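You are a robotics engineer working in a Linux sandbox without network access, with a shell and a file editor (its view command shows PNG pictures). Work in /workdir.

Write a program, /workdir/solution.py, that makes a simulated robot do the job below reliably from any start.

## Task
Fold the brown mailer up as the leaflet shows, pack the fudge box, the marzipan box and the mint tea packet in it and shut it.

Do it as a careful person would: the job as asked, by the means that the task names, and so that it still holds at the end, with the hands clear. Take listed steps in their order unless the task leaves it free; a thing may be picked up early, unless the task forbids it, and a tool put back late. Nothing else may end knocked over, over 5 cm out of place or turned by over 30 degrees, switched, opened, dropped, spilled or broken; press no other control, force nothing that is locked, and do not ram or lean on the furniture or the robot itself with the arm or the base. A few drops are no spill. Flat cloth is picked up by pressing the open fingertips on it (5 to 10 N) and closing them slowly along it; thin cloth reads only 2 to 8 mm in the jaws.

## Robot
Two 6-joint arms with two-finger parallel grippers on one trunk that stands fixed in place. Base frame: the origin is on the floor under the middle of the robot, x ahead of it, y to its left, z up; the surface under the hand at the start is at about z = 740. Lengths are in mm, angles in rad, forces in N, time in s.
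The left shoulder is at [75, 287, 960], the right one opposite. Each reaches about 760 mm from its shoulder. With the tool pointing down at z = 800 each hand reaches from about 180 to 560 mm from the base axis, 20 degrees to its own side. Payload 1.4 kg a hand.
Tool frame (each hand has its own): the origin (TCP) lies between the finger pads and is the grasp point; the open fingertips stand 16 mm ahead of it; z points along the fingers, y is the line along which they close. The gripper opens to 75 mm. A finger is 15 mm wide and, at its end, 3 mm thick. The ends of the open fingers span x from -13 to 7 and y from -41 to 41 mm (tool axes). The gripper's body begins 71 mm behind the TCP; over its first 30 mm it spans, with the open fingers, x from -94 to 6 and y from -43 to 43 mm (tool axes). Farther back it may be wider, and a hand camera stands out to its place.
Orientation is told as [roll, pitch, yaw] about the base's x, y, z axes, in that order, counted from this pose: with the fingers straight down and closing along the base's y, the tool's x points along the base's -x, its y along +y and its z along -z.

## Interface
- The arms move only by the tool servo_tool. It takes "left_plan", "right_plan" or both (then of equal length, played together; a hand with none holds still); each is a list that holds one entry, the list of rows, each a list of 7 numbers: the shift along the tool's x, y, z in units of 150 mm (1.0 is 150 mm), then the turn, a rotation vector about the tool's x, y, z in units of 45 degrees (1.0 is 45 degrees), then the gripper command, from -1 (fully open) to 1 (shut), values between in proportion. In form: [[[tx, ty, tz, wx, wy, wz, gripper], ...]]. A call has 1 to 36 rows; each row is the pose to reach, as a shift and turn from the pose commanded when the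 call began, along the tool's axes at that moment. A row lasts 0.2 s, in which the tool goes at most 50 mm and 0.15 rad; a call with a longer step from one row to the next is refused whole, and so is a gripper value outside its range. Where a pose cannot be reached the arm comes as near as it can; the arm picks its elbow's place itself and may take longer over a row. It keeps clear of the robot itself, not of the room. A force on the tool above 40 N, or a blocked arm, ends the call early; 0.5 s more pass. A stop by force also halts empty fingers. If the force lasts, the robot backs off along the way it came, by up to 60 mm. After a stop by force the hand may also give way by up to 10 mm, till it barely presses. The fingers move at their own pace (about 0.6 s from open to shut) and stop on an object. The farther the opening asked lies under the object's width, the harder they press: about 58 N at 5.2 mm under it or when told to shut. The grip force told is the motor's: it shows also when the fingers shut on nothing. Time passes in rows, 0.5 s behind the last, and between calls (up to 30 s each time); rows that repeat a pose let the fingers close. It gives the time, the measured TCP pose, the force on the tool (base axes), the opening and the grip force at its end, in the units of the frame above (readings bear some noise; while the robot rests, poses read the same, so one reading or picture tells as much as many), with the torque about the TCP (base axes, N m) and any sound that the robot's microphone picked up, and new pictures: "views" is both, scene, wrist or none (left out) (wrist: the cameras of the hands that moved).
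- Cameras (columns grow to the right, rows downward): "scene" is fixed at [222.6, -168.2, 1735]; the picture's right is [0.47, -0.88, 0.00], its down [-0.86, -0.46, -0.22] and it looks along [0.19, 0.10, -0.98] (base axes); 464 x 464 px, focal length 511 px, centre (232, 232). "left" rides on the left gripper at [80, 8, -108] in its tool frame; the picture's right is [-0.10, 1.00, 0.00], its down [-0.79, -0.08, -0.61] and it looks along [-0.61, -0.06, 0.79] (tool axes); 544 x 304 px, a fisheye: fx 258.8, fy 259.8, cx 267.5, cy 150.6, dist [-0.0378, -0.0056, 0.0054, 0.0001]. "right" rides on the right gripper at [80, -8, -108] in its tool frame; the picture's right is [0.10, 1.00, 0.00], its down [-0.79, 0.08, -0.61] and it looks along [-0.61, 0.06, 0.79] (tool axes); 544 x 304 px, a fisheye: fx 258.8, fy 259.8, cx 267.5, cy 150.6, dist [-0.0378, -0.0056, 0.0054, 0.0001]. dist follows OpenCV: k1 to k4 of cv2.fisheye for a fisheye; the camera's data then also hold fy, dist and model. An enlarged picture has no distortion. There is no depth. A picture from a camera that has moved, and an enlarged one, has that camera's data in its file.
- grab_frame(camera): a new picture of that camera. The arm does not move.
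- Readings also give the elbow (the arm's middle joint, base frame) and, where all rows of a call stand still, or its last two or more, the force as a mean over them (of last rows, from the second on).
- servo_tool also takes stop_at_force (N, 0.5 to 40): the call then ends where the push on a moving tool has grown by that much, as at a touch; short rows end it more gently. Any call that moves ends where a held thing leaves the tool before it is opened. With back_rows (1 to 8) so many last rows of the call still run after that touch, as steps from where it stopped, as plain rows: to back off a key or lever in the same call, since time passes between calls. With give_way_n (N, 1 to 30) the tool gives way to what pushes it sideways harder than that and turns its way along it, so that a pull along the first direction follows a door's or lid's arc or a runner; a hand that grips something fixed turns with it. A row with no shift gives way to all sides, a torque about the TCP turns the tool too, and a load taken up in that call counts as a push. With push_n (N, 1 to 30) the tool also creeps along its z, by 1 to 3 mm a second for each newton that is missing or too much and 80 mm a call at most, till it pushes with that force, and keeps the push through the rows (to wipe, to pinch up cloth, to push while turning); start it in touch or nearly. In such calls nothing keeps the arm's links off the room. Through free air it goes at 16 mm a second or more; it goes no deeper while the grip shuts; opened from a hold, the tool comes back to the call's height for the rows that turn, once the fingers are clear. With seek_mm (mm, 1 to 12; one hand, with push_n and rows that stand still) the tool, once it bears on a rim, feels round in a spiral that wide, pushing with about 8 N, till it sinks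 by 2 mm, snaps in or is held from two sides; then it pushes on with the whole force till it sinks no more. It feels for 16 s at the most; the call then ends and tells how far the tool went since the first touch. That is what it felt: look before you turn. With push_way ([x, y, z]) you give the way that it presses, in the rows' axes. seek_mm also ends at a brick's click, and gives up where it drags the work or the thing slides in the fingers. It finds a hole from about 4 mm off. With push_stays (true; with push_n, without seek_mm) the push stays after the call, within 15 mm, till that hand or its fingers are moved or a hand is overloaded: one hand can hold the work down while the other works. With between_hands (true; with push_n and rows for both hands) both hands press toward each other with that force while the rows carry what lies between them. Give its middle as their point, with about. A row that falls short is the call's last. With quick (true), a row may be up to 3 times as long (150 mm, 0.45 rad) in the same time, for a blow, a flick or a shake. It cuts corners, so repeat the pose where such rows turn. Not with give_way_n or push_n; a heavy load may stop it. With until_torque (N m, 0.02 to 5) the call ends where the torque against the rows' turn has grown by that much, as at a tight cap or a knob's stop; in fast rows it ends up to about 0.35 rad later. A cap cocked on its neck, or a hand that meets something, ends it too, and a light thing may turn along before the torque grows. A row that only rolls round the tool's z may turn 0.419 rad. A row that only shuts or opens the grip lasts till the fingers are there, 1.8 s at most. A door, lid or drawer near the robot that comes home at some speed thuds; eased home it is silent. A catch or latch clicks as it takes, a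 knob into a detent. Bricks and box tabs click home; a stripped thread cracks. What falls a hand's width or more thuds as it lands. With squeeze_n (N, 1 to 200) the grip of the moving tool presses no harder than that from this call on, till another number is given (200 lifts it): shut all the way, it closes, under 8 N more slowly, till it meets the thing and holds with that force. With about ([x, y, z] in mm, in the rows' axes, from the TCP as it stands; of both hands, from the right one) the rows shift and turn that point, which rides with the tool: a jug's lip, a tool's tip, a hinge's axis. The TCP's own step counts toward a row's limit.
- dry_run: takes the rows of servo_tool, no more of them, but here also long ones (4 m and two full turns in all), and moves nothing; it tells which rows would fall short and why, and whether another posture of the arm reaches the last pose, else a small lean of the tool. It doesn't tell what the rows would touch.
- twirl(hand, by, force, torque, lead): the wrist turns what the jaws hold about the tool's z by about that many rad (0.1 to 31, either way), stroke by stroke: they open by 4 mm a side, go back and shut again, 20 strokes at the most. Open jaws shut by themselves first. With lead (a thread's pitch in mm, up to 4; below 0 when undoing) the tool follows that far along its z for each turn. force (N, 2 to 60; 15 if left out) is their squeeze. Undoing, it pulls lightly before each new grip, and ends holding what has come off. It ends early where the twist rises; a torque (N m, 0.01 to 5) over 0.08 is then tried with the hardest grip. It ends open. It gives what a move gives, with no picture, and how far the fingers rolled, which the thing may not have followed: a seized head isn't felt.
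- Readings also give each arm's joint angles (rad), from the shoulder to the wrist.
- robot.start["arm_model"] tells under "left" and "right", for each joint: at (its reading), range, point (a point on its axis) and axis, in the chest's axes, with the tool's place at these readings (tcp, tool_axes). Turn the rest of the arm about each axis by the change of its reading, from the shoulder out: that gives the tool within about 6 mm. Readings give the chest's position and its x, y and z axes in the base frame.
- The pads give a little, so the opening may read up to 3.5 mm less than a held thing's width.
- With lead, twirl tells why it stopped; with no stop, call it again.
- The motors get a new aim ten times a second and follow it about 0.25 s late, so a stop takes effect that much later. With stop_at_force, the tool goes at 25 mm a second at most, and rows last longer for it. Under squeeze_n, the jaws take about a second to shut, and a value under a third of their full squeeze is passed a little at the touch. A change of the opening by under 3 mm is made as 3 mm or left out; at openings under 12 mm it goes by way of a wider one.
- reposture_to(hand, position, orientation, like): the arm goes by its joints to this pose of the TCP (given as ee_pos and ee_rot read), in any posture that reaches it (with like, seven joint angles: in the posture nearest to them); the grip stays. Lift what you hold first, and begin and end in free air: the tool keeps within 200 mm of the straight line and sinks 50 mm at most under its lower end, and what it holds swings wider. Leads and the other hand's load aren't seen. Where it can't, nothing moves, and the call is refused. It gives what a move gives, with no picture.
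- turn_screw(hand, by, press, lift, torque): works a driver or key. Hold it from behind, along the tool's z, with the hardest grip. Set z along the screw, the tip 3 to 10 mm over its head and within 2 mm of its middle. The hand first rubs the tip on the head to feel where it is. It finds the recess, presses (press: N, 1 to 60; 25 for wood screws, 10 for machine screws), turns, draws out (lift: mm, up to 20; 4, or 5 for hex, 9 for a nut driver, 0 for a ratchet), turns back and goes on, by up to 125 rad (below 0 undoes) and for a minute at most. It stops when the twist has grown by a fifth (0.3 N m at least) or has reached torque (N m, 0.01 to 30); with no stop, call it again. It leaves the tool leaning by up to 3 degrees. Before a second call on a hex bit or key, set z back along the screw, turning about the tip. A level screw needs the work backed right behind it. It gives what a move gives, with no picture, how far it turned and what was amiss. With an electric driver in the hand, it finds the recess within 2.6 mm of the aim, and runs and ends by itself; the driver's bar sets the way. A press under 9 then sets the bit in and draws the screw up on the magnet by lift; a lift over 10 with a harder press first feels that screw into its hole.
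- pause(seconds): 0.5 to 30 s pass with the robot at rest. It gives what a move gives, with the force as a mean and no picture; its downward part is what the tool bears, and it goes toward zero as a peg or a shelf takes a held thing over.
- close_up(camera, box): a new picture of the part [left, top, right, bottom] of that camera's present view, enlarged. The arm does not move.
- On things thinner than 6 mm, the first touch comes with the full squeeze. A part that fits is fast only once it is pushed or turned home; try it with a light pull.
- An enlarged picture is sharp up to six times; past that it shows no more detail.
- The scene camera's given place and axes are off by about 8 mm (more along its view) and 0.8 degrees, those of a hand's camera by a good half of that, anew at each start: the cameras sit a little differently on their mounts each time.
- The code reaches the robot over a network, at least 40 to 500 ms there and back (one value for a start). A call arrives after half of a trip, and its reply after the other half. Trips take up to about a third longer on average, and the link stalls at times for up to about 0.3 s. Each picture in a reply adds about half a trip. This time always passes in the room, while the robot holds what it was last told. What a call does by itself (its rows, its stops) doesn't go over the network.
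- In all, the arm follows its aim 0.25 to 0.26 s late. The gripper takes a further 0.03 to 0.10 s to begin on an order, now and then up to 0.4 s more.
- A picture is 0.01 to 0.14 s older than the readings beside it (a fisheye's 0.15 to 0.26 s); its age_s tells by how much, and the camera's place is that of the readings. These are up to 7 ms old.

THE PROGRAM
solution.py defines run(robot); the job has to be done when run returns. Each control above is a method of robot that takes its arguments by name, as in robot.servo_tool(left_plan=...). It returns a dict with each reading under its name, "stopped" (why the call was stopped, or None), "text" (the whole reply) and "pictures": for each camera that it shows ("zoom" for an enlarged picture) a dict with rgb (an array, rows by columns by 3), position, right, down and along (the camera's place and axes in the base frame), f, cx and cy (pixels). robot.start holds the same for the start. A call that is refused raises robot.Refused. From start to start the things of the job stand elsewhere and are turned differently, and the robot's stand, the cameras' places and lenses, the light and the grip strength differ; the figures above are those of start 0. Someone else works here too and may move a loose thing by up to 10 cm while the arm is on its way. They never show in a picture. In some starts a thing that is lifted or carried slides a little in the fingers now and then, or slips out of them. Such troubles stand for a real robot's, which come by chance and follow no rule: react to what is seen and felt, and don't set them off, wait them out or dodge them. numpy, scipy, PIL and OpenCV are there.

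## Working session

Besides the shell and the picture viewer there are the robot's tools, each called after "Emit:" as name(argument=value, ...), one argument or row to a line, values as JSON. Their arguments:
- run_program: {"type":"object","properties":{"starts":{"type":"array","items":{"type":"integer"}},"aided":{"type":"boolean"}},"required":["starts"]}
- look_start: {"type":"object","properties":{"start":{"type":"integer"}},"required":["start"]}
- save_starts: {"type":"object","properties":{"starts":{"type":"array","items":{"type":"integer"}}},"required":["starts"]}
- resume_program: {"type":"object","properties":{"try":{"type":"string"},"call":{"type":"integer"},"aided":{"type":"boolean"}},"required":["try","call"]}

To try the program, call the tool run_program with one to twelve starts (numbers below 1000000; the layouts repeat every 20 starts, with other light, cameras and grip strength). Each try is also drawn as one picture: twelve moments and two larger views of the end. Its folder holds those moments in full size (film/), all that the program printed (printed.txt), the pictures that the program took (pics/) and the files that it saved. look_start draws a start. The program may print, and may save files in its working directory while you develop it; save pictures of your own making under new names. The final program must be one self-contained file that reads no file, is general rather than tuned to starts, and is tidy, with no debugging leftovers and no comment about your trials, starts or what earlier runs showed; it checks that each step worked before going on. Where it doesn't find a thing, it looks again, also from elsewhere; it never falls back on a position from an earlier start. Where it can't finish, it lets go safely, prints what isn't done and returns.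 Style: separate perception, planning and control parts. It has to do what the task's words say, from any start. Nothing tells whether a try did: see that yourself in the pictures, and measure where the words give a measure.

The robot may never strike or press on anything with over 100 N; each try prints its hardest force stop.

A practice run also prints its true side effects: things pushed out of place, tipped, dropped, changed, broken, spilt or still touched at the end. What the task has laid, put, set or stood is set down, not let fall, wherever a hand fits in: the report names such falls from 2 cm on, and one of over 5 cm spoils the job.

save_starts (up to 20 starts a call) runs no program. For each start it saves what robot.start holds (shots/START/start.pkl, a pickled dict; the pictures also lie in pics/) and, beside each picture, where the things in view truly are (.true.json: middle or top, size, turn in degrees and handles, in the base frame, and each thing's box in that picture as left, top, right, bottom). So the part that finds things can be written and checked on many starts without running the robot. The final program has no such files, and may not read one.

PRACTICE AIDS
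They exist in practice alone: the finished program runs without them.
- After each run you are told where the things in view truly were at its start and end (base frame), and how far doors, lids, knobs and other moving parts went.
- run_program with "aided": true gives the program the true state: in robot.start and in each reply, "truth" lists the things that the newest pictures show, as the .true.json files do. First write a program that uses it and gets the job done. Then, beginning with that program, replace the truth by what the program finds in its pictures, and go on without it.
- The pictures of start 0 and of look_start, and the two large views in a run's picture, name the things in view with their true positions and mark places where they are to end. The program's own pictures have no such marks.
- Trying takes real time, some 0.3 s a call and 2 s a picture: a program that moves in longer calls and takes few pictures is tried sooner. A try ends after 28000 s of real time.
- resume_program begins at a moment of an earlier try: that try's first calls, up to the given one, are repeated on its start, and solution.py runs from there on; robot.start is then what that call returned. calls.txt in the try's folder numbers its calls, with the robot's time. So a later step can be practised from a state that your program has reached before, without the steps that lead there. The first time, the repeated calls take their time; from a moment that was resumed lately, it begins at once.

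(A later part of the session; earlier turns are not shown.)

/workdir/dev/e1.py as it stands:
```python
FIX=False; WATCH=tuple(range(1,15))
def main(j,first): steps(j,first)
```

Emit:
run_program(
  starts=[1,3,7],
  aided=true,
)

```text
start 1: the program ran to its end; ended at 717 s after 230 calls; force stops 3, the hardest at 46 N; side effects: none; picture: runs/106_start1/film.png
truly, at the start (base frame, mm): brown mailer middle [379.0, 29.0, 741.0], turned -77.0 degrees; fudge box middle [516.0, 246.0, 749.0], turned -25.0 degrees; brown mailer inside top [382.0, 30.0, 743.0], turned -77.0 degrees; marzipan box middle [363.0, -273.0, 749.0], turned 38.0 degrees; mint tea packet middle [530.0, -155.0, 749.0], turned 134.0 degrees; brown mailer left front ear middle [266.0, 122.0, 741.0], turned to -0.0 degrees (shut 90.0, open 0.0); brown mailer left outer wall middle [351.0, 151.0, 741.0], turned to -0.0 degrees (shut 90.0, open 0.0); brown mailer left wall top middle [343.0, 185.0, 741.0], turned to 0.0 degrees (shut 90.0, open 0.0); brown mailer left inner wall middle [336.0, 218.0, 741.0], turned to 0.0 degrees (shut 90.0, open 0.0); brown mailer front wall middle [291.0, 9.0, 741.0], turned to 0.0 degrees (shut 90.0, open 0.0); brown mailer left back ear middle [440.0, 162.0, 741.0], turned to 0.0 degrees (shut 90.0, open 0.0); brown mailer right front ear middle [317.0, -104.0, 741.0], turned to -0.0 degrees (shut 90.0, open 0.0); brown mailer back wall middle [467.0, 49.0, 741.0], turned to -0.0 degrees (shut 90.0, open 0.0); brown mailer right inner wall middle [421.0, -161.0, 741.0], turned to 0.0 degrees (shut 90.0, open 0.0); brown mailer right wall top middle [414.0, -127.0, 741.0], turned to 0.0 degrees (shut 90.0, open 0.0); brown mailer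 right outer wall middle [406.0, -93.0, 741.0], turned to -0.0 degrees (shut 90.0, open 0.0)
truly, at the end (base frame, mm): brown mailer middle [363.0, 33.0, 741.0], turned -91.0 degrees; fudge box middle [531.0, 238.0, 749.0], turned -2.0 degrees; brown mailer inside top [367.0, 33.0, 743.0], turned -91.0 degrees; marzipan box middle [363.0, -273.0, 749.0], turned 38.0 degrees; mint tea packet middle [557.0, -184.0, 749.0], turned 178.0 degrees; brown mailer left inner wall middle [364.0, 155.0, 819.0], turned to 52.3 degrees (shut 90.0, open 0.0); brown mailer left wall top middle [365.0, 171.0, 790.0], turned to 24.8 degrees (shut 90.0, open 0.0); brown mailer right inner wall middle [361.0, -161.0, 742.0], turned to 0.0 degrees (shut 90.0, open 0.0); brown mailer left front ear middle [322.0, 126.0, 778.0], turned to 83.8 degrees (shut 90.0, open 0.0); brown mailer left outer wall middle [364.0, 148.0, 764.0], turned to 46.3 degrees (shut 90.0, open 0.0); brown mailer right front ear middle [320.0, -60.0, 778.0], turned to 83.5 degrees (shut 90.0, open 0.0); brown mailer right wall top middle [362.0, -127.0, 742.0], turned to -0.0 degrees (shut 90.0, open 0.0); brown mailer right outer wall middle [362.0, -92.0, 742.0], turned to 0.5 degrees (shut 90.0, open 0.0); brown mailer left back ear middle [433.0, 124.0, 780.0], turned to 86.4 degrees (shut 90.0, open 0.0); brown mailer right back ear middle [431.0, -58.0, 780.0], turned to 88.5 degrees (shut 90.0, open 0.0); long slat middle [411.0, -353.0, 770.0], turned -180.0 degrees
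truly, parts that move: brown mailer left front ear turns from 90 (shut) to 0 (open) degrees: -0 at the start, -14.4 to 143.2 on the way, 83.8 at the end; brown mailer left outer wall turns from 90 (shut) to 0 (open) degrees: -0 at the start, -0 to 93.6 on the way, 46.3 at the end; brown mailer left wall top turns from 90 (shut) to 0 (open) degrees: 0 at the start, -0.1 to 33.4 on the way, 24.8 at the end; brown mailer left inner wall turns from 90 (shut) to 0 (open) degrees: 0 at the start, 0 to 107 on the way, 52.3 at the end; brown mailer front wall turns from 90 (shut) to 0 (open) degrees: 0 at the start, 0 to 143.2 on the way, 74.2 at the end; brown mailer left back ear turns from 90 (shut) to 0 (open) degrees: 0 at the start, 0 to 152 on the way, 86.4 at the end; brown mailer right front ear turns from 90 (shut) to 0 (open) degrees: -0 at the start, -14.4 to 143.9 on the way, 83.5 at the end; brown mailer back wall turns from 90 (shut) to 0 (open) degrees: -0 at the start, -0 to 82.2 on the way, 34.8 at the end

start 3: the program ran to its end; ended at 564 s after 214 calls; force stops 3, the hardest at 46 N; side effects: none; picture: runs/106_start3/film.png
truly, at the start (base frame, mm): brown mailer middle [354.0, 169.0, 741.0], turned -89.0 degrees; fudge box middle [527.0, 356.0, 749.0], turned -118.0 degrees; brown mailer inside top [358.0, 169.0, 743.0], turned -89.0 degrees; marzipan box middle [283.0, -158.0, 749.0], turned 78.0 degrees; mint tea packet middle [540.0, -65.0, 749.0], turned 156.0 degrees; brown mailer left front ear middle [262.0, 283.0, 741.0], turned to -0.0 degrees (shut 90.0, open 0.0); brown mailer left outer wall middle [351.0, 294.0, 741.0], turned to -0.0 degrees (shut 90.0, open 0.0); brown mailer left wall top middle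 [350.0, 329.0, 741.0], turned to 0.0 degrees (shut 90.0, open 0.0); brown mailer right inner wall middle [359.0, -25.0, 741.0], turned to 0.0 degrees (shut 90.0, open 0.0); brown mailer right front ear middle [268.0, 50.0, 741.0], turned to -0.0 degrees (shut 90.0, open 0.0); brown mailer front wall middle [264.0, 167.0, 741.0], turned to 0.0 degrees (shut 90.0, open 0.0); brown mailer right wall top middle [358.0, 9.0, 741.0], turned to 0.0 degrees (shut 90.0, open 0.0); brown mailer left inner wall middle [349.0, 363.0, 741.0], turned to 0.0 degrees (shut 90.0, open 0.0); brown mailer right outer wall middle [357.0, 44.0, 741.0], turned to -0.0 degrees (shut 90.0, open 0.0); brown mailer left back ear middle [440.0, 287.0, 741.0], turned to 0.0 degrees (shut 90.0, open 0.0); brown mailer back wall middle [445.0, 171.0, 741.0], turned to -0.0 degrees (shut 90.0, open 0.0)
truly, at the end (base frame, mm): brown mailer middle [381.0, 118.0, 741.0], turned -93.0 degrees; fudge box middle [530.0, 354.0, 749.0], turned -179.0 degrees; brown mailer inside top [385.0, 118.0, 743.0], turned -93.0 degrees; marzipan box middle [283.0, -158.0, 749.0], turned 78.0 degrees; mint tea packet middle [532.0, -91.0, 749.0], turned 179.0 degrees; brown mailer left wall top middle [388.0, 245.0, 798.0], turned to 35.2 degrees (shut 90.0, open 0.0); brown mailer left inner wall middle [386.0, 216.0, 812.0], turned to 66.7 degrees (shut 90.0, open 0.0); brown mailer left front ear middle [349.0, 212.0, 775.0], turned to 86.4 degrees (shut 90.0, open 0.0); brown mailer right inner wall middle [370.0, -75.0, 742.0], turned to -0.0 degrees (shut 90.0, open 0.0); brown mailer left outer wall middle [387.0, 228.0, 768.0], turned to 57.8 degrees (shut 90.0, open 0.0); brown mailer right front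 ear middle [338.0, 25.0, 775.0], turned to 77.2 degrees (shut 90.0, open 0.0); brown mailer right wall top middle [372.0, -41.0, 742.0], turned to 0.0 degrees (shut 90.0, open 0.0); brown mailer right outer wall middle [374.0, -6.0, 742.0], turned to 0.3 degrees (shut 90.0, open 0.0); brown mailer right back ear middle [436.0, 23.0, 781.0], turned to 85.0 degrees (shut 90.0, open 0.0); brown mailer left back ear middle [446.0, 207.0, 781.0], turned to 86.5 degrees (shut 90.0, open 0.0); brown mailer right lid wing middle [517.0, 6.0, 829.0], turned to -0.8 degrees (shut 90.0, open 0.0)
truly, parts that move: brown mailer left front ear turns from 90 (shut) to 0 (open) degrees: -0 at the start, -16.1 to 146.7 on the way, 86.4 at the end; brown mailer left outer wall turns from 90 (shut) to 0 (open) degrees: -0 at the start, -0 to 101.5 on the way, 57.8 at the end; brown mailer left wall top turns from 90 (shut) to 0 (open) degrees: 0 at the start, 0 to 66.6 on the way, 35.2 at the end; brown mailer right inner wall turns from 90 (shut) to 0 (open) degrees: 0 at the start, 0 to 0 on the way, -0 at the end; brown mailer right front ear turns from 90 (shut) to 0 (open) degrees: -0 at the start, -16.1 to 140.3 on the way, 77.2 at the end; brown mailer front wall turns from 90 (shut) to 0 (open) degrees: 0 at the start, 0 to 143.7 on the way, 82.6 at the end; brown mailer right wall top turns from 90 (shut) to 0 (open) degrees: 0 at the start, 0 to 0 on the way, 0 at the end; brown mailer left inner wall turns from 90 (shut) to 0 (open) degrees: 0 at the start, 0 to 118.1 on the way, 66.7 at the end

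start 7: the program ran to its end; ended at 89 s after 44 calls; force stops 0; side effects: none; picture: runs/106_start7/film.png
truly, at the start (base frame, mm): brown mailer middle [377.0, -80.0, 741.0], turned -100.0 degrees; fudge box middle [580.0, 123.0, 749.0], turned 114.0 degrees; brown mailer inside top [381.0, -81.0, 743.0], turned -100.0 degrees; marzipan box middle [288.0, -367.0, 749.0], turned 175.0 degrees; mint tea packet middle [508.0, -307.0, 749.0], turned 89.0 degrees; brown mailer left front ear middle [309.0, 50.0, 741.0], turned to -0.0 degrees (shut 90.0, open 0.0); brown mailer right inner wall middle [343.0, -271.0, 741.0], turned to 0.0 degrees (shut 90.0, open 0.0); brown mailer right wall top middle [349.0, -238.0, 741.0], turned to 0.0 degrees (shut 90.0, open 0.0); brown mailer right outer wall middle [355.0, -203.0, 741.0], turned to -0.0 degrees (shut 90.0, open 0.0); brown mailer right front ear middle [269.0, -179.0, 741.0], turned to -0.0 degrees (shut 90.0, open 0.0); brown mailer front wall middle [288.0, -65.0, 741.0], turned to 0.0 degrees (shut 90.0, open 0.0); brown mailer left outer wall middle [399.0, 43.0, 741.0], turned to -0.0 degrees (shut 90.0, open 0.0); brown mailer left wall top middle [405.0, 77.0, 741.0], turned to 0.0 degrees (shut 90.0, open 0.0); brown mailer right back ear middle [445.0, -210.0, 741.0], turned to 0.0 degrees (shut 90.0, open 0.0); brown mailer left inner wall middle [411.0, 111.0, 741.0], turned to 0.0 degrees (shut 90.0, open 0.0); long slat middle [411.0, -453.0, 770.0], turned -180.0 degrees
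truly, at the end (base frame, mm): brown mailer middle [345.0, -66.0, 741.0], turned -94.0 degrees; fudge box middle [580.0, 123.0, 749.0], turned 114.0 degrees; brown mailer inside top [349.0, -66.0, 743.0], turned -94.0 degrees; marzipan box middle [288.0, -367.0, 749.0], turned 175.0 degrees; mint tea packet middle [508.0, -307.0, 749.0], turned 89.0 degrees; brown mailer right inner wall middle [330.0, -259.0, 742.0], turned to -0.0 degrees (shut 90.0, open 0.0); brown mailer right wall top middle [332.0, -225.0, 742.0], turned to -0.0 degrees (shut 90.0, open 0.0); brown mailer left inner wall middle [359.0, 128.0, 742.0], turned to -0.0 degrees (shut 90.0, open 0.0); brown mailer left wall top middle [357.0, 94.0, 742.0], turned to -0.0 degrees (shut 90.0, open 0.0); brown mailer right outer wall middle [335.0, -190.0, 742.0], turned to 0.0 degrees (shut 90.0, open 0.0); brown mailer left front ear middle [265.0, 57.0, 742.0], turned to 0.0 degrees (shut 90.0, open 0.0); brown mailer left outer wall middle [354.0, 59.0, 742.0], turned to 0.0 degrees (shut 90.0, open 0.0); brown mailer right front ear middle [247.0, -175.0, 742.0], turned to 0.0 degrees (shut 90.0, open 0.0); brown mailer right back ear middle [425.0, -188.0, 742.0], turned to 0.0 degrees (shut 90.0, open 0.0); long slat middle [411.0, -453.0, 770.0], turned -180.0 degrees; brown mailer left back ear middle [442.0, 43.0, 742.0], turned to 0.0 degrees (shut 90.0, open 0.0)
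truly, parts that move: brown mailer left front ear turns from 90 (shut) to 0 (open) degrees: -0 at the start, -0 to -0 on the way, 0 at the end; brown mailer right inner wall turns from 90 (shut) to 0 (open) degrees: 0 at the start, 0 to 0 on the way, -0 at the end; brown mailer right wall top turns from 90 (shut) to 0 (open) degrees: 0 at the start, 0 to 0 on the way, -0 at the end; brown mailer right outer wall turns from 90 (shut) to 0 (open) degrees: -0 at the start, -0 to -0 on the way, 0 at the end; brown mailer right front ear turns from 90 (shut) to 0 (open) degrees: -0 at the start, -0 to -0 on the way, 0 at the end; brown mailer front wall turns from 90 (shut) to 0 (open) degrees: 0 at the start, 0 to 0 on the way, 0 at the end; brown mailer left outer wall turns from 90 (shut) to 0 (open) degrees: -0 at the start, -0 to -0 on the way, 0 at the end; brown mailer left wall top turns from 90 (shut) to 0 (open) degrees: 0 at the start, 0 to 0 on the way, -0 at the end
```

```bash
cd /workdir; ./lg "" 130 s | cut -c1-130
```

```text
--- 106_start1
== 0 find the blank
CAL [6, 6] 0.98 d[-3 6]0.1 ['fudge box', 'marzipan box', 'mint tea packet'] [0.1 -0.1 -0.3 0.1 1.6 -0.4 0.1 0.1 0.7 1.2 0 6.2 0 0.
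== 1 make room
fetch fudg [-2 8] 1 at [514 254] yaw -24 merit 1.16 pitch 18 to [530 245]
S@14 n2 sh0.97 d[-2 5]0.1
fetch mint [0 9] 0 at [530 -146] yaw -46 merit 1.15 pitch 18 to [530 -175]
!! putting the mint tea packet aside: it is not in the hand
S@20 n2 sh0.98 d[-2 6]0.2
fetch mint [3 6] 1 at [559 -196] yaw -45 merit 1.15 pitch 18 to [555 -175]
S@30 n2 sh0.98 d[-2 7]0.2
S@37 n2 sh0.98 d[-2 5]-0.1
S@44 n2 sh0.98 d[-2 6]0.5
S@51 n2 sh0.98 d[-2 5]0.2
S@58 n2 sh0.98 d[-2 6]0.0
S@65 n2 sh0.98 d[-2 5]-0.1
== 2 fold the left back ear
S@77 n2 sh0.97 Lbe=19~2.0 d[-2 5]-0.1
S@88 n2 sh0.98 Lbe=89~2.6 d[-2 6]-0.0
== 3 fold the right back ear
S@100 n2 sh0.98 Rbe=19~2.1 d[-2 6]0.2
S@111 n2 sh0.98 Rbe=88~2.8 d[-2 5]0.2
== 4 raise the back wall
S@125 n2 sh0.94 back=33~0.6 d[-3 6]0.7
S@139 n2 sh0.94 back=39~0.8 d[-2 6]0.2
== 5 raise the front wall
S@143 n2 sh0.88 front=0~1.0 base=40~0.4
S@152 n2 sh0.91 front=82~1.5 base=1~1.0 d[-3 5]0.2
== 6 fold the left front ear
S@167 n4 sh0.89 Lfe=85~2.8 d[-3 6]0.8
== 7 fold the right front ear
S@182 n4 sh0.90 Rfe=85~3.0 d[-3 5]-0.0
== 8 roll the first side wall
!! rolling the left wall: stopped in row 27 (right hand): the force on the tool passed its limit at 41 N (the readings are from af
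S@188 n2 sh0.91 Lout=1~2.3 d[-4 6]0.7
!! rolling the left wall: stopped in row 12 (left hand): the force on the tool passed its limit at 46 N (the readings are from aft
S@201 n2 sh0.87 Lout=51~0.9 d[-6 6]0.7 Ltop:44/28 Lin:24/44 back:36/78
!! rolling the left wall: stopped in row 10 (left hand): the force on the tool passed its limit at 44 N (the readings are from aft
S@214 n2 sh0.89 Lout=51~1.6 Ltop:54/28 Lin:35/59 front:81/77 Lbe:90/86 back:36/77
!! rolling the left wall: the mailer is not where it was
S@222 n2 sh0.88 Lout=47~1.0 d[-1 6]0.6 Ltop:47/25 Lin:29/52 front:78/84
S@230 n2 sh0.79 Lout=47~0.9 d[-3 6]1.1 Ltop:45/25 Lin:28/52 front:80/74
!! ^^^^^^^^^^^^^^^^^^^^^^^^^^^^^^^^^^^^^^^^^^^
 lambda: self.side_outcomes(hand), [f"{hand} outer"])
 ^^^^^^^^^^^^^^^^^^^^^^^^^^^^^^^^^^^^^^^^^^^^^^^^^^^^
 File "solution.py", line 1484, in achieve
 raise Unfinished(what)
<run_path>.Unfinished: rolling the left wall
END stage 8 cpu 33 calls 230 {'Lfe': 84, 'Lout': 46, 'Ltop': 25, 'Lin': 52, 'front': 74, 'Lbe': 86, 'Rfe': 84, 'back': 35, 'Rin':
--- 106_start3
== 0 find the blank
CAL [5, 6] 0.97 d[-1 0]0.3 ['fudge box', 'marzipan box', 'mint tea packet'] [0.3 -0.3 -0.4 -0.7 0.9 2.7 0 0.2 0.9 1.1 0.2 -1.7 1.5
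== 1 make room
fetch fudg [-5 2] 0 at [522 358] yaw 62 merit 1.15 pitch 18 to [530 355]
S@14 n2 sh0.98 d[-1 0]0.3
fetch mint [-1 1] 0 at [539 -64] yaw -24 merit 1.16 pitch 18 to [530 -90]
S@22 n2 sh0.98 d[0 0]0.3
S@29 n2 sh0.98 d[-2 -1]-0.1
S@36 n2 sh0.98 d[-1 -1]0.3
== 2 fold the left back ear
S@48 n2 sh0.98 Lbe=19~2.1 d[0 -1]0.3
S@59 n2 sh0.98 Lbe=88~2.8 d[0 -1]0.4
== 3 fold the right back ear
S@71 n2 sh0.98 Rbe=17~2.1 d[-2 0]-0.3
S@82 n2 sh0.98 Rbe=89~2.6 d[-2 0]-0.2
== 4 raise the back wall
S@96 n2 sh0.98 back=39~0.7 d[-2 0]-0.1
== 5 raise the front wall
S@100 n2 sh0.90 front=0~1.0 base=39~0.5
S@109 n2 sh0.94 front=82~1.5 base=1~1.0 d[-2 0]0.2 Lfe:-0/-4 Rfe:-0/-4
== 6 fold the left front ear
S@124 n4 sh0.93 Lfe=85~2.6 d[-3 0]-0.0 Rfe:-0/-4
== 7 fold the right front ear
S@139 n4 sh0.95 Rfe=82~2.6 d[-2 -1]0.3
== 8 roll the first side wall
S@160 n2 sh0.72 Lout=56~1.3 d[-5 0]0.3 Ltop:39/27 front:84/68 Lin:19/30 back:35/76
!! rolling the left wall: stopped in row 16 (left hand): the force on the tool passed its limit at 46 N (the readings are from aft
S@173 n2 sh0.75 Lout=57~1.2 d[-4 0]0.2 Ltop:42/27 front:83/69 Lin:44/56 back:43/92 Rbe:87/81
S@181 n2 sh0.93 Lout=57~1.0 d[-2 1]0.4 Ltop:42/27 Lin:43/56 Rbe:85/81
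!! rolling the left wall: stopped in row 5 (left hand): the force on the tool passed its limit at 46 N (the readings are from afte
S@198 n2 sh0.91 Lout=58~1.3 d[-4 0]-0.2 Ltop:51/33 Lin:49/69 back:46/91 lid:0/-7
!! rolling the left wall: stopped in row 4 (left hand): the force on the tool passed its limit at 46 N (the readings are from afte
S@214 n2 sh0.90 Lout=58~1.1 d[-3 0]-0.1 Ltop:49/35 Lin:51/67 back:46/91 lid:0/-6
!! ^^^^^^^^^^^^^^^^^^^^^^^^^^^^^^^^^^^^^^^^^^^
 lambda: self.side_outcomes(hand), [f"{hand} outer"])
 ^^^^^^^^^^^^^^^^^^^^^^^^^^^^^^^^^^^^^^^^^^^^^^^^^^^^
 File "solution.py", line 1484, in achieve
 raise Unfinished(what)
<run_path>.Unfinished: rolling the left wall
END stage 8 cpu 30 calls 214 {'Lfe': 86, 'Lout': 58, 'Ltop': 35, 'Rin': 0, 'Rfe': 77, 'front': 83, 'Rtop': 0, 'Lin': 67, 'Rout': 0
--- 106_start7
== 0 find the blank
CAL [6, 6] 0.98 d[0 5]0.2 ['fudge box', 'marzipan box'] [-0.4 -0.6 0 -3.6 -0.6 1.2 0.1 0 1 1.6 -0.8 -1.8 1.6 -0.6 -0.9 0.9 0.8 -2.
== 1 make room
S@16 n2 sh0.98 d[0 5]-0.0
S@23 n2 sh0.98 d[-1 6]0.3
S@30 n2 sh0.98 d[-1 6]0.4
S@37 n2 sh0.98 d[0 6]0.7
S@44 n2 sh0.98 d[-1 7]-0.2
!! blank square", lambda: self.lies_at(goal), lambda: self.slide_blank(goal))
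 ~~~~~~~~~~~~^^^^^^^^^^^^^^^^^^^^^^^^^^^^^^^^^^^^^^^^^^^^^^^^^^^^^^^^^^^^^^^^^^^^^^^^^^^^^^^^^^^^^^^^
 File "solution.py", line 1484, in achieve
 raise Unfinished(what)
<run_path>.Unfinished: sliding the blank square
END stage 1 cpu 5 calls 44 {'Lfe': 0, 'Rin': 0, 'Rtop': 0, 'Rout': 0, 'Rfe': 0, 'front': 0, 'Lout': 0, 'Ltop': 0, 'Rbe': 0, 'Lin':
```

```bash
cd /workdir; ls; wc -l src/*.py dev/*.py; cat mk.sh final.sh lg
```

```text
data
dev
final.sh
lg
mk.sh
old
pics
runs
shots
solution.py
src
start0
tmp
    97 src/a_geometry.py
    72 src/b_mailer.py
    92 src/c_arm.py
   294 src/d_vision.py
   250 src/e_sight.py
   364 src/f_plan.py
   102 src/g_control.py
   182 src/h_job.py
   471 src/i_steps.py
     2 dev/e1.py
   120 dev/exp.py
    40 dev/lib.py
    13 dev/mkdata.py
    23 dev/vlib.py
  2122 total
cat src/*.py dev/exp.py dev/e1.py > solution.py
cat src/*.py > solution.py
#!/bin/bash
# lg RUN [width] [s]   s = summary lines only
for d in $(ls -d /workdir/runs/${1:-$(ls /workdir/runs | tail -1 | cut -c1-3)}*); do echo "--- ${d##*/}"; python3 - $d ${2:-150} "$3" <<'Q'
import sys,re
d=sys.argv[1]; t=open(d+'/log.txt').read()
calls={}
try:
    for l in open(d+'/calls.txt'):
        w=l.split()
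        if len(w)>3 and w[0].isdigit(): calls.setdefault(w[1],w[0])
except Exception: pass
t=re.sub(r' +',' ',t).replace('[ ','[').replace(' ]',']').replace('. ',' ').replace('.]',']').replace('-0 ','0 ').replace('-0]','0]')
c=''; on=True; rng=re.match(r'(\d+)-(\d+)',sys.argv[3])
for l in t.split('\n'):
    m=re.match(r'#(\d+\.\d) ',l)
    if l.startswith('== ') and rng: on=int(rng[1])<=int(l.split()[1])<=int(rng[2])
    if m:
        c=calls[min(calls,key=lambda k:abs(float(k)-float(m[1])))] if calls else m[1]
        l=c+l[m.end()-1:]
    if l.startswith('SURVEY'): l='S@'+c+l[6:]
    if sys.argv[3]=='s' and (m or l.startswith(' glance')): continue
    if l.strip() and on: print(l[:int(sys.argv[2])].rstrip())
Q
done
```

```bash
cd /workdir; cat src/a_geometry.py src/b_mailer.py src/c_arm.py
```

```text
"""Fold the brown mailer, pack three things in it and shut it.

Lengths are in mm, forces in N and angles in degrees unless a name says otherwise.
A pose is a 4 x 4 matrix.
"""
import re

import cv2
import numpy as np
from scipy import ndimage
from scipy.spatial.transform import Rotation

# ---------------------------------------------------------------- geometry

X, Y, UP = np.eye(3)
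TABLE_Z = 740.0
FINGERS_DOWN = np.diag([-1.0, 1.0, -1.0])
SIDE = {"left": 1, "right": -1}
OTHER = {"left": "right", "right": "left"}


def vec(*values):
    return np.array(values, float)


def unit(v):
    return np.asarray(v, float) / np.linalg.norm(v)


def sin(deg):
    return np.sin(np.radians(deg))


def cos(deg):
    return np.cos(np.radians(deg))


def wrap(deg, period=360.0):
    return (deg + period / 2) % period - period / 2


def rotation(rotvec):
    return cv2.Rodrigues(np.asarray(rotvec, float))[0]


def rotvec_of(matrix):
    return Rotation.from_matrix(matrix[:3, :3]).as_rotvec()


def pose(matrix=np.eye(3), position=(0, 0, 0)):
    out = np.eye(4)
    out[:3, :3] = matrix
    out[:3, 3] = position
    return out


def shift(*offset):
    return pose(position=np.ravel(offset))


def turn(axis, deg, through=(0, 0, 0)):
    """The motion that turns about a line."""
    matrix = rotation(unit(axis) * np.radians(deg))
    return pose(matrix, through - matrix @ through)


def inverse(t):
    return pose(t[:3, :3].T, -t[:3, :3].T @ t[:3, 3])


def apply(t, points):
    return np.asarray(points, float) @ t[:3, :3].T + t[:3, 3]


def blend(a, b, part):
    matrix = a[:3, :3] @ rotation(part * rotvec_of(a[:3, :3].T @ b[:3, :3]))
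    return pose(matrix, a[:3, 3] + part * (b[:3, 3] - a[:3, 3]))


def distance(a, b):
    return np.linalg.norm(a[:3, 3] - b[:3, 3])


def on_table(x, y, yaw):
    return shift(x, y, TABLE_Z) @ turn(UP, yaw)


def yaw_of(t):
    return np.degrees(np.arctan2(t[1, 0] - t[0, 1], t[0, 0] + t[1, 1]))


def tool_pose(point, along, closing, tool_point=(0, 0, 16)):
    """The tool pose that puts tool_point at point, with the fingers pointing along a direction."""
    z = unit(along)
    y = unit(closing - z * np.dot(closing, z))
    matrix = np.column_stack([np.cross(y, z), y, z])
    return pose(matrix, point - matrix @ tool_point)


# ---------------------------------------------------------------- the mailer's build
# Mailer axes: u towards the lid, v to the left, z up from the table. Panels are given as they lie flat.

CARD = 3.0
BASE_U, BASE_V = 59.0, 93.2
EAR_V, WING_V = 89.8, 82.4
WALL_TOP_V, INNER_V, SIDE_EDGE_V = 156.2, 163.1, 223.0
FRONT_EDGE_U, LID_U, FLAP_U, FLAP_EDGE_U = -121.0, 122.0, 235.0, 290.5


class Panel:
    """A flat piece of the blank, hinged to its parent along a crease. The base tips about its back edge."""

    def __init__(self, parent, crease, outward, outline):
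        self.parent = parent
        self.crease = vec(*crease, CARD / 2)
        self.outward = vec(*outward, 0)
        self.axis = np.cross(self.outward, UP)
        self.outline = np.array(outline, float)
        if cv2.contourArea(self.outline.astype(np.float32), True) < 0:
            self.outline = self.outline[::-1]


def both_halves(half):
    return half + [(u, -v) for u, v in reversed(half)]


def build_panels():
    notch = [(FRONT_EDGE_U + 10.5 * sin(a), 10.5 * cos(a)) for a in (0, 36, 72)]
    panels = {
        "base": Panel(None, (BASE_U, 0), (-1, 0), both_halves([(-BASE_U, BASE_V), (BASE_U, BASE_V)])),
        "front": Panel("base", (-BASE_U, 0), (-1, 0), both_halves([(-BASE_U, EAR_V), (FRONT_EDGE_U, EAR_V)] + notch)),
        "back": Panel("base", (BASE_U, 0), (1, 0), both_halves([(BASE_U, EAR_V), (LID_U, EAR_V)])),
        "lid": Panel("back", (LID_U, 0), (1, 0), both_halves([(LID_U, WING_V), (FLAP_U, WING_V)])),
        "flap": Panel("lid", (FLAP_U, 0), (1, 0), both_halves([(FLAP_U, 76.5), (268, 76), (277, 74.5), (284, 70),
                                                               (288.5, 63), (FLAP_EDGE_U, 55)])),
    }
    ear = [(61.5, EAR_V), (61.5, 140), (65.5, 143.8), (102.5, 143.8), (117, 120), (119.5, EAR_V)]
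    wing = [(124.5, WING_V), (126.5, 91), (131.5, 100), (140, 111), (151, 121), (174, 134.8), (210.5, 134.8),
            (228.5, WING_V)]
    outer = [(-59.7, BASE_V), (-59.7, WALL_TOP_V), (59.7, WALL_TOP_V), (59.7, BASE_V)]
    top = [(-56, WALL_TOP_V), (-56, INNER_V), (56, INNER_V), (56, WALL_TOP_V)]
    edge = [(20, SIDE_EDGE_V), (22, SIDE_EDGE_V + 2.3), (40, SIDE_EDGE_V + 2.3), (42, SIDE_EDGE_V), (52.5, SIDE_EDGE_V),
            (55.7, INNER_V)]
    inner = [(-u, v) for u, v in reversed(edge)] + edge
    for side, s in SIDE.items():
        for name, parent, crease_u, crease_v, outline in (
                ("front ear", "front", -90, EAR_V, [(-u, v) for u, v in ear]),
                ("back ear", "back", 90, EAR_V, ear),
                ("wing", "lid", 180, WING_V, wing),
                ("outer", "base", 0, BASE_V, outer),
                ("top", f"{side} outer", 0, WALL_TOP_V, top),
                ("inner", f"{side} top", 0, INNER_V, inner)):
            panels[f"{side} {name}"] = Panel(parent, (crease_u, s * crease_v), (0, s), [(u, s * v) for u, v in outline])
    return panels


PANELS = build_panels()
NAMES = list(PANELS)
ITEMS = {"fudge box": vec(82, 42, 18), "marzipan box": vec(78, 36, 18), "mint tea packet": vec(74, 44, 18)}


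def folded(name, angles):
    """The motion that takes a panel from flat to its place at these crease angles, in the mailer's axes."""
    t = np.eye(4)
    while name:
        panel = PANELS[name]
        t = turn(panel.axis, angles.get(name, 0.0), panel.crease) @ t
        name = panel.parent
    return t


# ---------------------------------------------------------------- the robot's build

JOINTS = [0, 1, 3, 4, 5, 6]
STIFFNESS = vec(320, 320, 320, 15, 15, 10)
TRUNK_FRONT, TRUNK_TOP = 146.0, 868.0
REACH_MARGIN = 0.015
TIP = vec(0, 0, 16)
HAND_BALLS = np.array([(x, s * y, z, radius) for s in (1, -1) for x, y, z, radius in
                       ((-10, 42, -15, 32), (-40, 20, -85, 66), (100, 28, -108, 12), (100, 28, -142, 12))], float)
HAND_BLOCKS = np.array([((-30, -45, -17), (6, 45, 16)), ((-55, -52, -38), (6, 52, -17)), ((-100, -56, -200), (20, 56, -38)),
                        ((0, -28, -142), (100, 28, -108))], float)


class Arm:
    """Kinematics of one arm."""

    def __init__(self, start, hand):
        model = start["arm_model"][hand]
        chest = vec(*start["chest position"])
        self.at = np.array(model["at"], float)[JOINTS]
        self.range = np.array(model["range"], float)[JOINTS]
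        self.points = np.array(model["point"], float)[JOINTS] + chest
        self.axes = np.array([unit(model["axis"][j]) for j in JOINTS])
        self.tool = pose(Rotation.from_matrix(np.array(model["tool_axes"], float).T).as_matrix(), model["tcp"] + chest)
        self.home = vec(0, 0, 1, 1, 1, 0) * np.pi / 2
        self.home_tool, points, axes = self.forward(self.home)
        self.signs = np.sign([axes[0, 2], axes[4, 0], axes[5, 2]])
        self.shoulder = points[0]
        wrist = vec(points[5, 0], points[5, 1], points[4, 2])
        self.wrist_in_tool = apply(inverse(self.home_tool), wrist)
        links = np.diff(np.vstack([points[:4], wrist]), axis=0)
        self.links = links[:, 0] + 1j * links[:, 2]

    def forward(self, q):
        """The tool's pose, and each joint's point and axis."""
        t, points, axes = np.eye(4), [], []
        for point, axis, angle in zip(self.points, self.axes, q - self.at):
            points.append(apply(t, point))
            axes.append(t[:3, :3] @ axis)
            t = t @ turn(axis, np.degrees(angle), point)
        return t @ self.tool, np.array(points), np.array(axes)

    def solve(self, t):
        """The joint angles for a pose, and their least distance (rad) to a limit: below 0 out of reach."""
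        wrist = apply(t, self.wrist_in_tool) - self.shoulder
        azimuth = np.arctan2(wrist[1], wrist[0])
        m = rotation(-azimuth * UP) @ t[:3, :3] @ self.home_tool[:3, :3].T
        pitch = np.arctan2(m[0, 2], m[2, 2])
        swing, roll = -np.arcsin(np.clip(m[1, 2], -1, 1)), np.arctan2(m[1, 0], m[1, 1])
        base, upper, fore, last = self.links
        goal = np.hypot(wrist[0], wrist[1]) + 1j * wrist[2] - base - last * np.exp(-1j * pitch)
        bend = (abs(goal) ** 2 - abs(upper) ** 2 - abs(fore) ** 2) / (2 * abs(upper * fore))
        elbow = np.arccos(np.clip(bend, -1, 1)) + np.angle(fore / upper)
        lift = np.angle((upper + fore * np.exp(-1j * elbow)) / goal)
        q = self.home + vec(self.signs[0] * azimuth, lift, elbow, pitch - lift - elbow,
                            self.signs[1] * swing, self.signs[2] * roll)
        return q, min((q - self.range[:, 0]).min(), (self.range[:, 1] - q).min(), 0.55 * (0.992 - bend))

    def room(self, t):
        """How far (rad) a pose stays from the joints' limits and from the trunk; below 0 it is out of reach."""
        q, margin = self.solve(t)
        points = np.vstack([apply(t, HAND_BALLS[:, :3]), self.forward(q)[1][3:5]])
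        radii = np.r_[HAND_BALLS[:, 3], 59, 49]
        beyond = points[:, ::2] - (TRUNK_FRONT, TRUNK_TOP)
        gaps = np.hypot(*np.maximum(beyond, 0).T) + np.minimum(beyond.max(1), 0) - radii
        return min(margin, gaps.min() / 200)

    def eased(self, t, command=lambda t: t, margin=REACH_MARGIN):
        """The command for a pose, which is leant about the fingertips as little as the reach demands."""
        if self.room(command(t)) > margin:
            return command(t)
        tip = apply(t, TIP)
        for deg in range(3, 40, 3):
            best = max((command(turn(vec(cos(way), sin(way), 0), deg, tip) @ t) for way in range(0, 360, 45)), key=self.room)
            if self.room(best) > margin:
                return best
        return command(t)

    def loaded(self, t, force, at, moment):
        """The pose to command so that the soft joints, held at t, exert a force and a moment (N m)."""
        q, _ = self.solve(t)
        here, points, axes = self.forward(q)
        torque = np.cross(axes, at - points) @ force / 1000 + axes @ moment
        return self.forward(q + torque / STIFFNESS)[0] @ inverse(here) @ t


def hand_gap(t, points):
    """How near the hand, at a pose of its tool, comes to some points."""
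    local = apply(inverse(t), points)[:, None]
    return np.linalg.norm(local - np.clip(local, HAND_BLOCKS[:, 0], HAND_BLOCKS[:, 1]), axis=2).min(initial=100)
```

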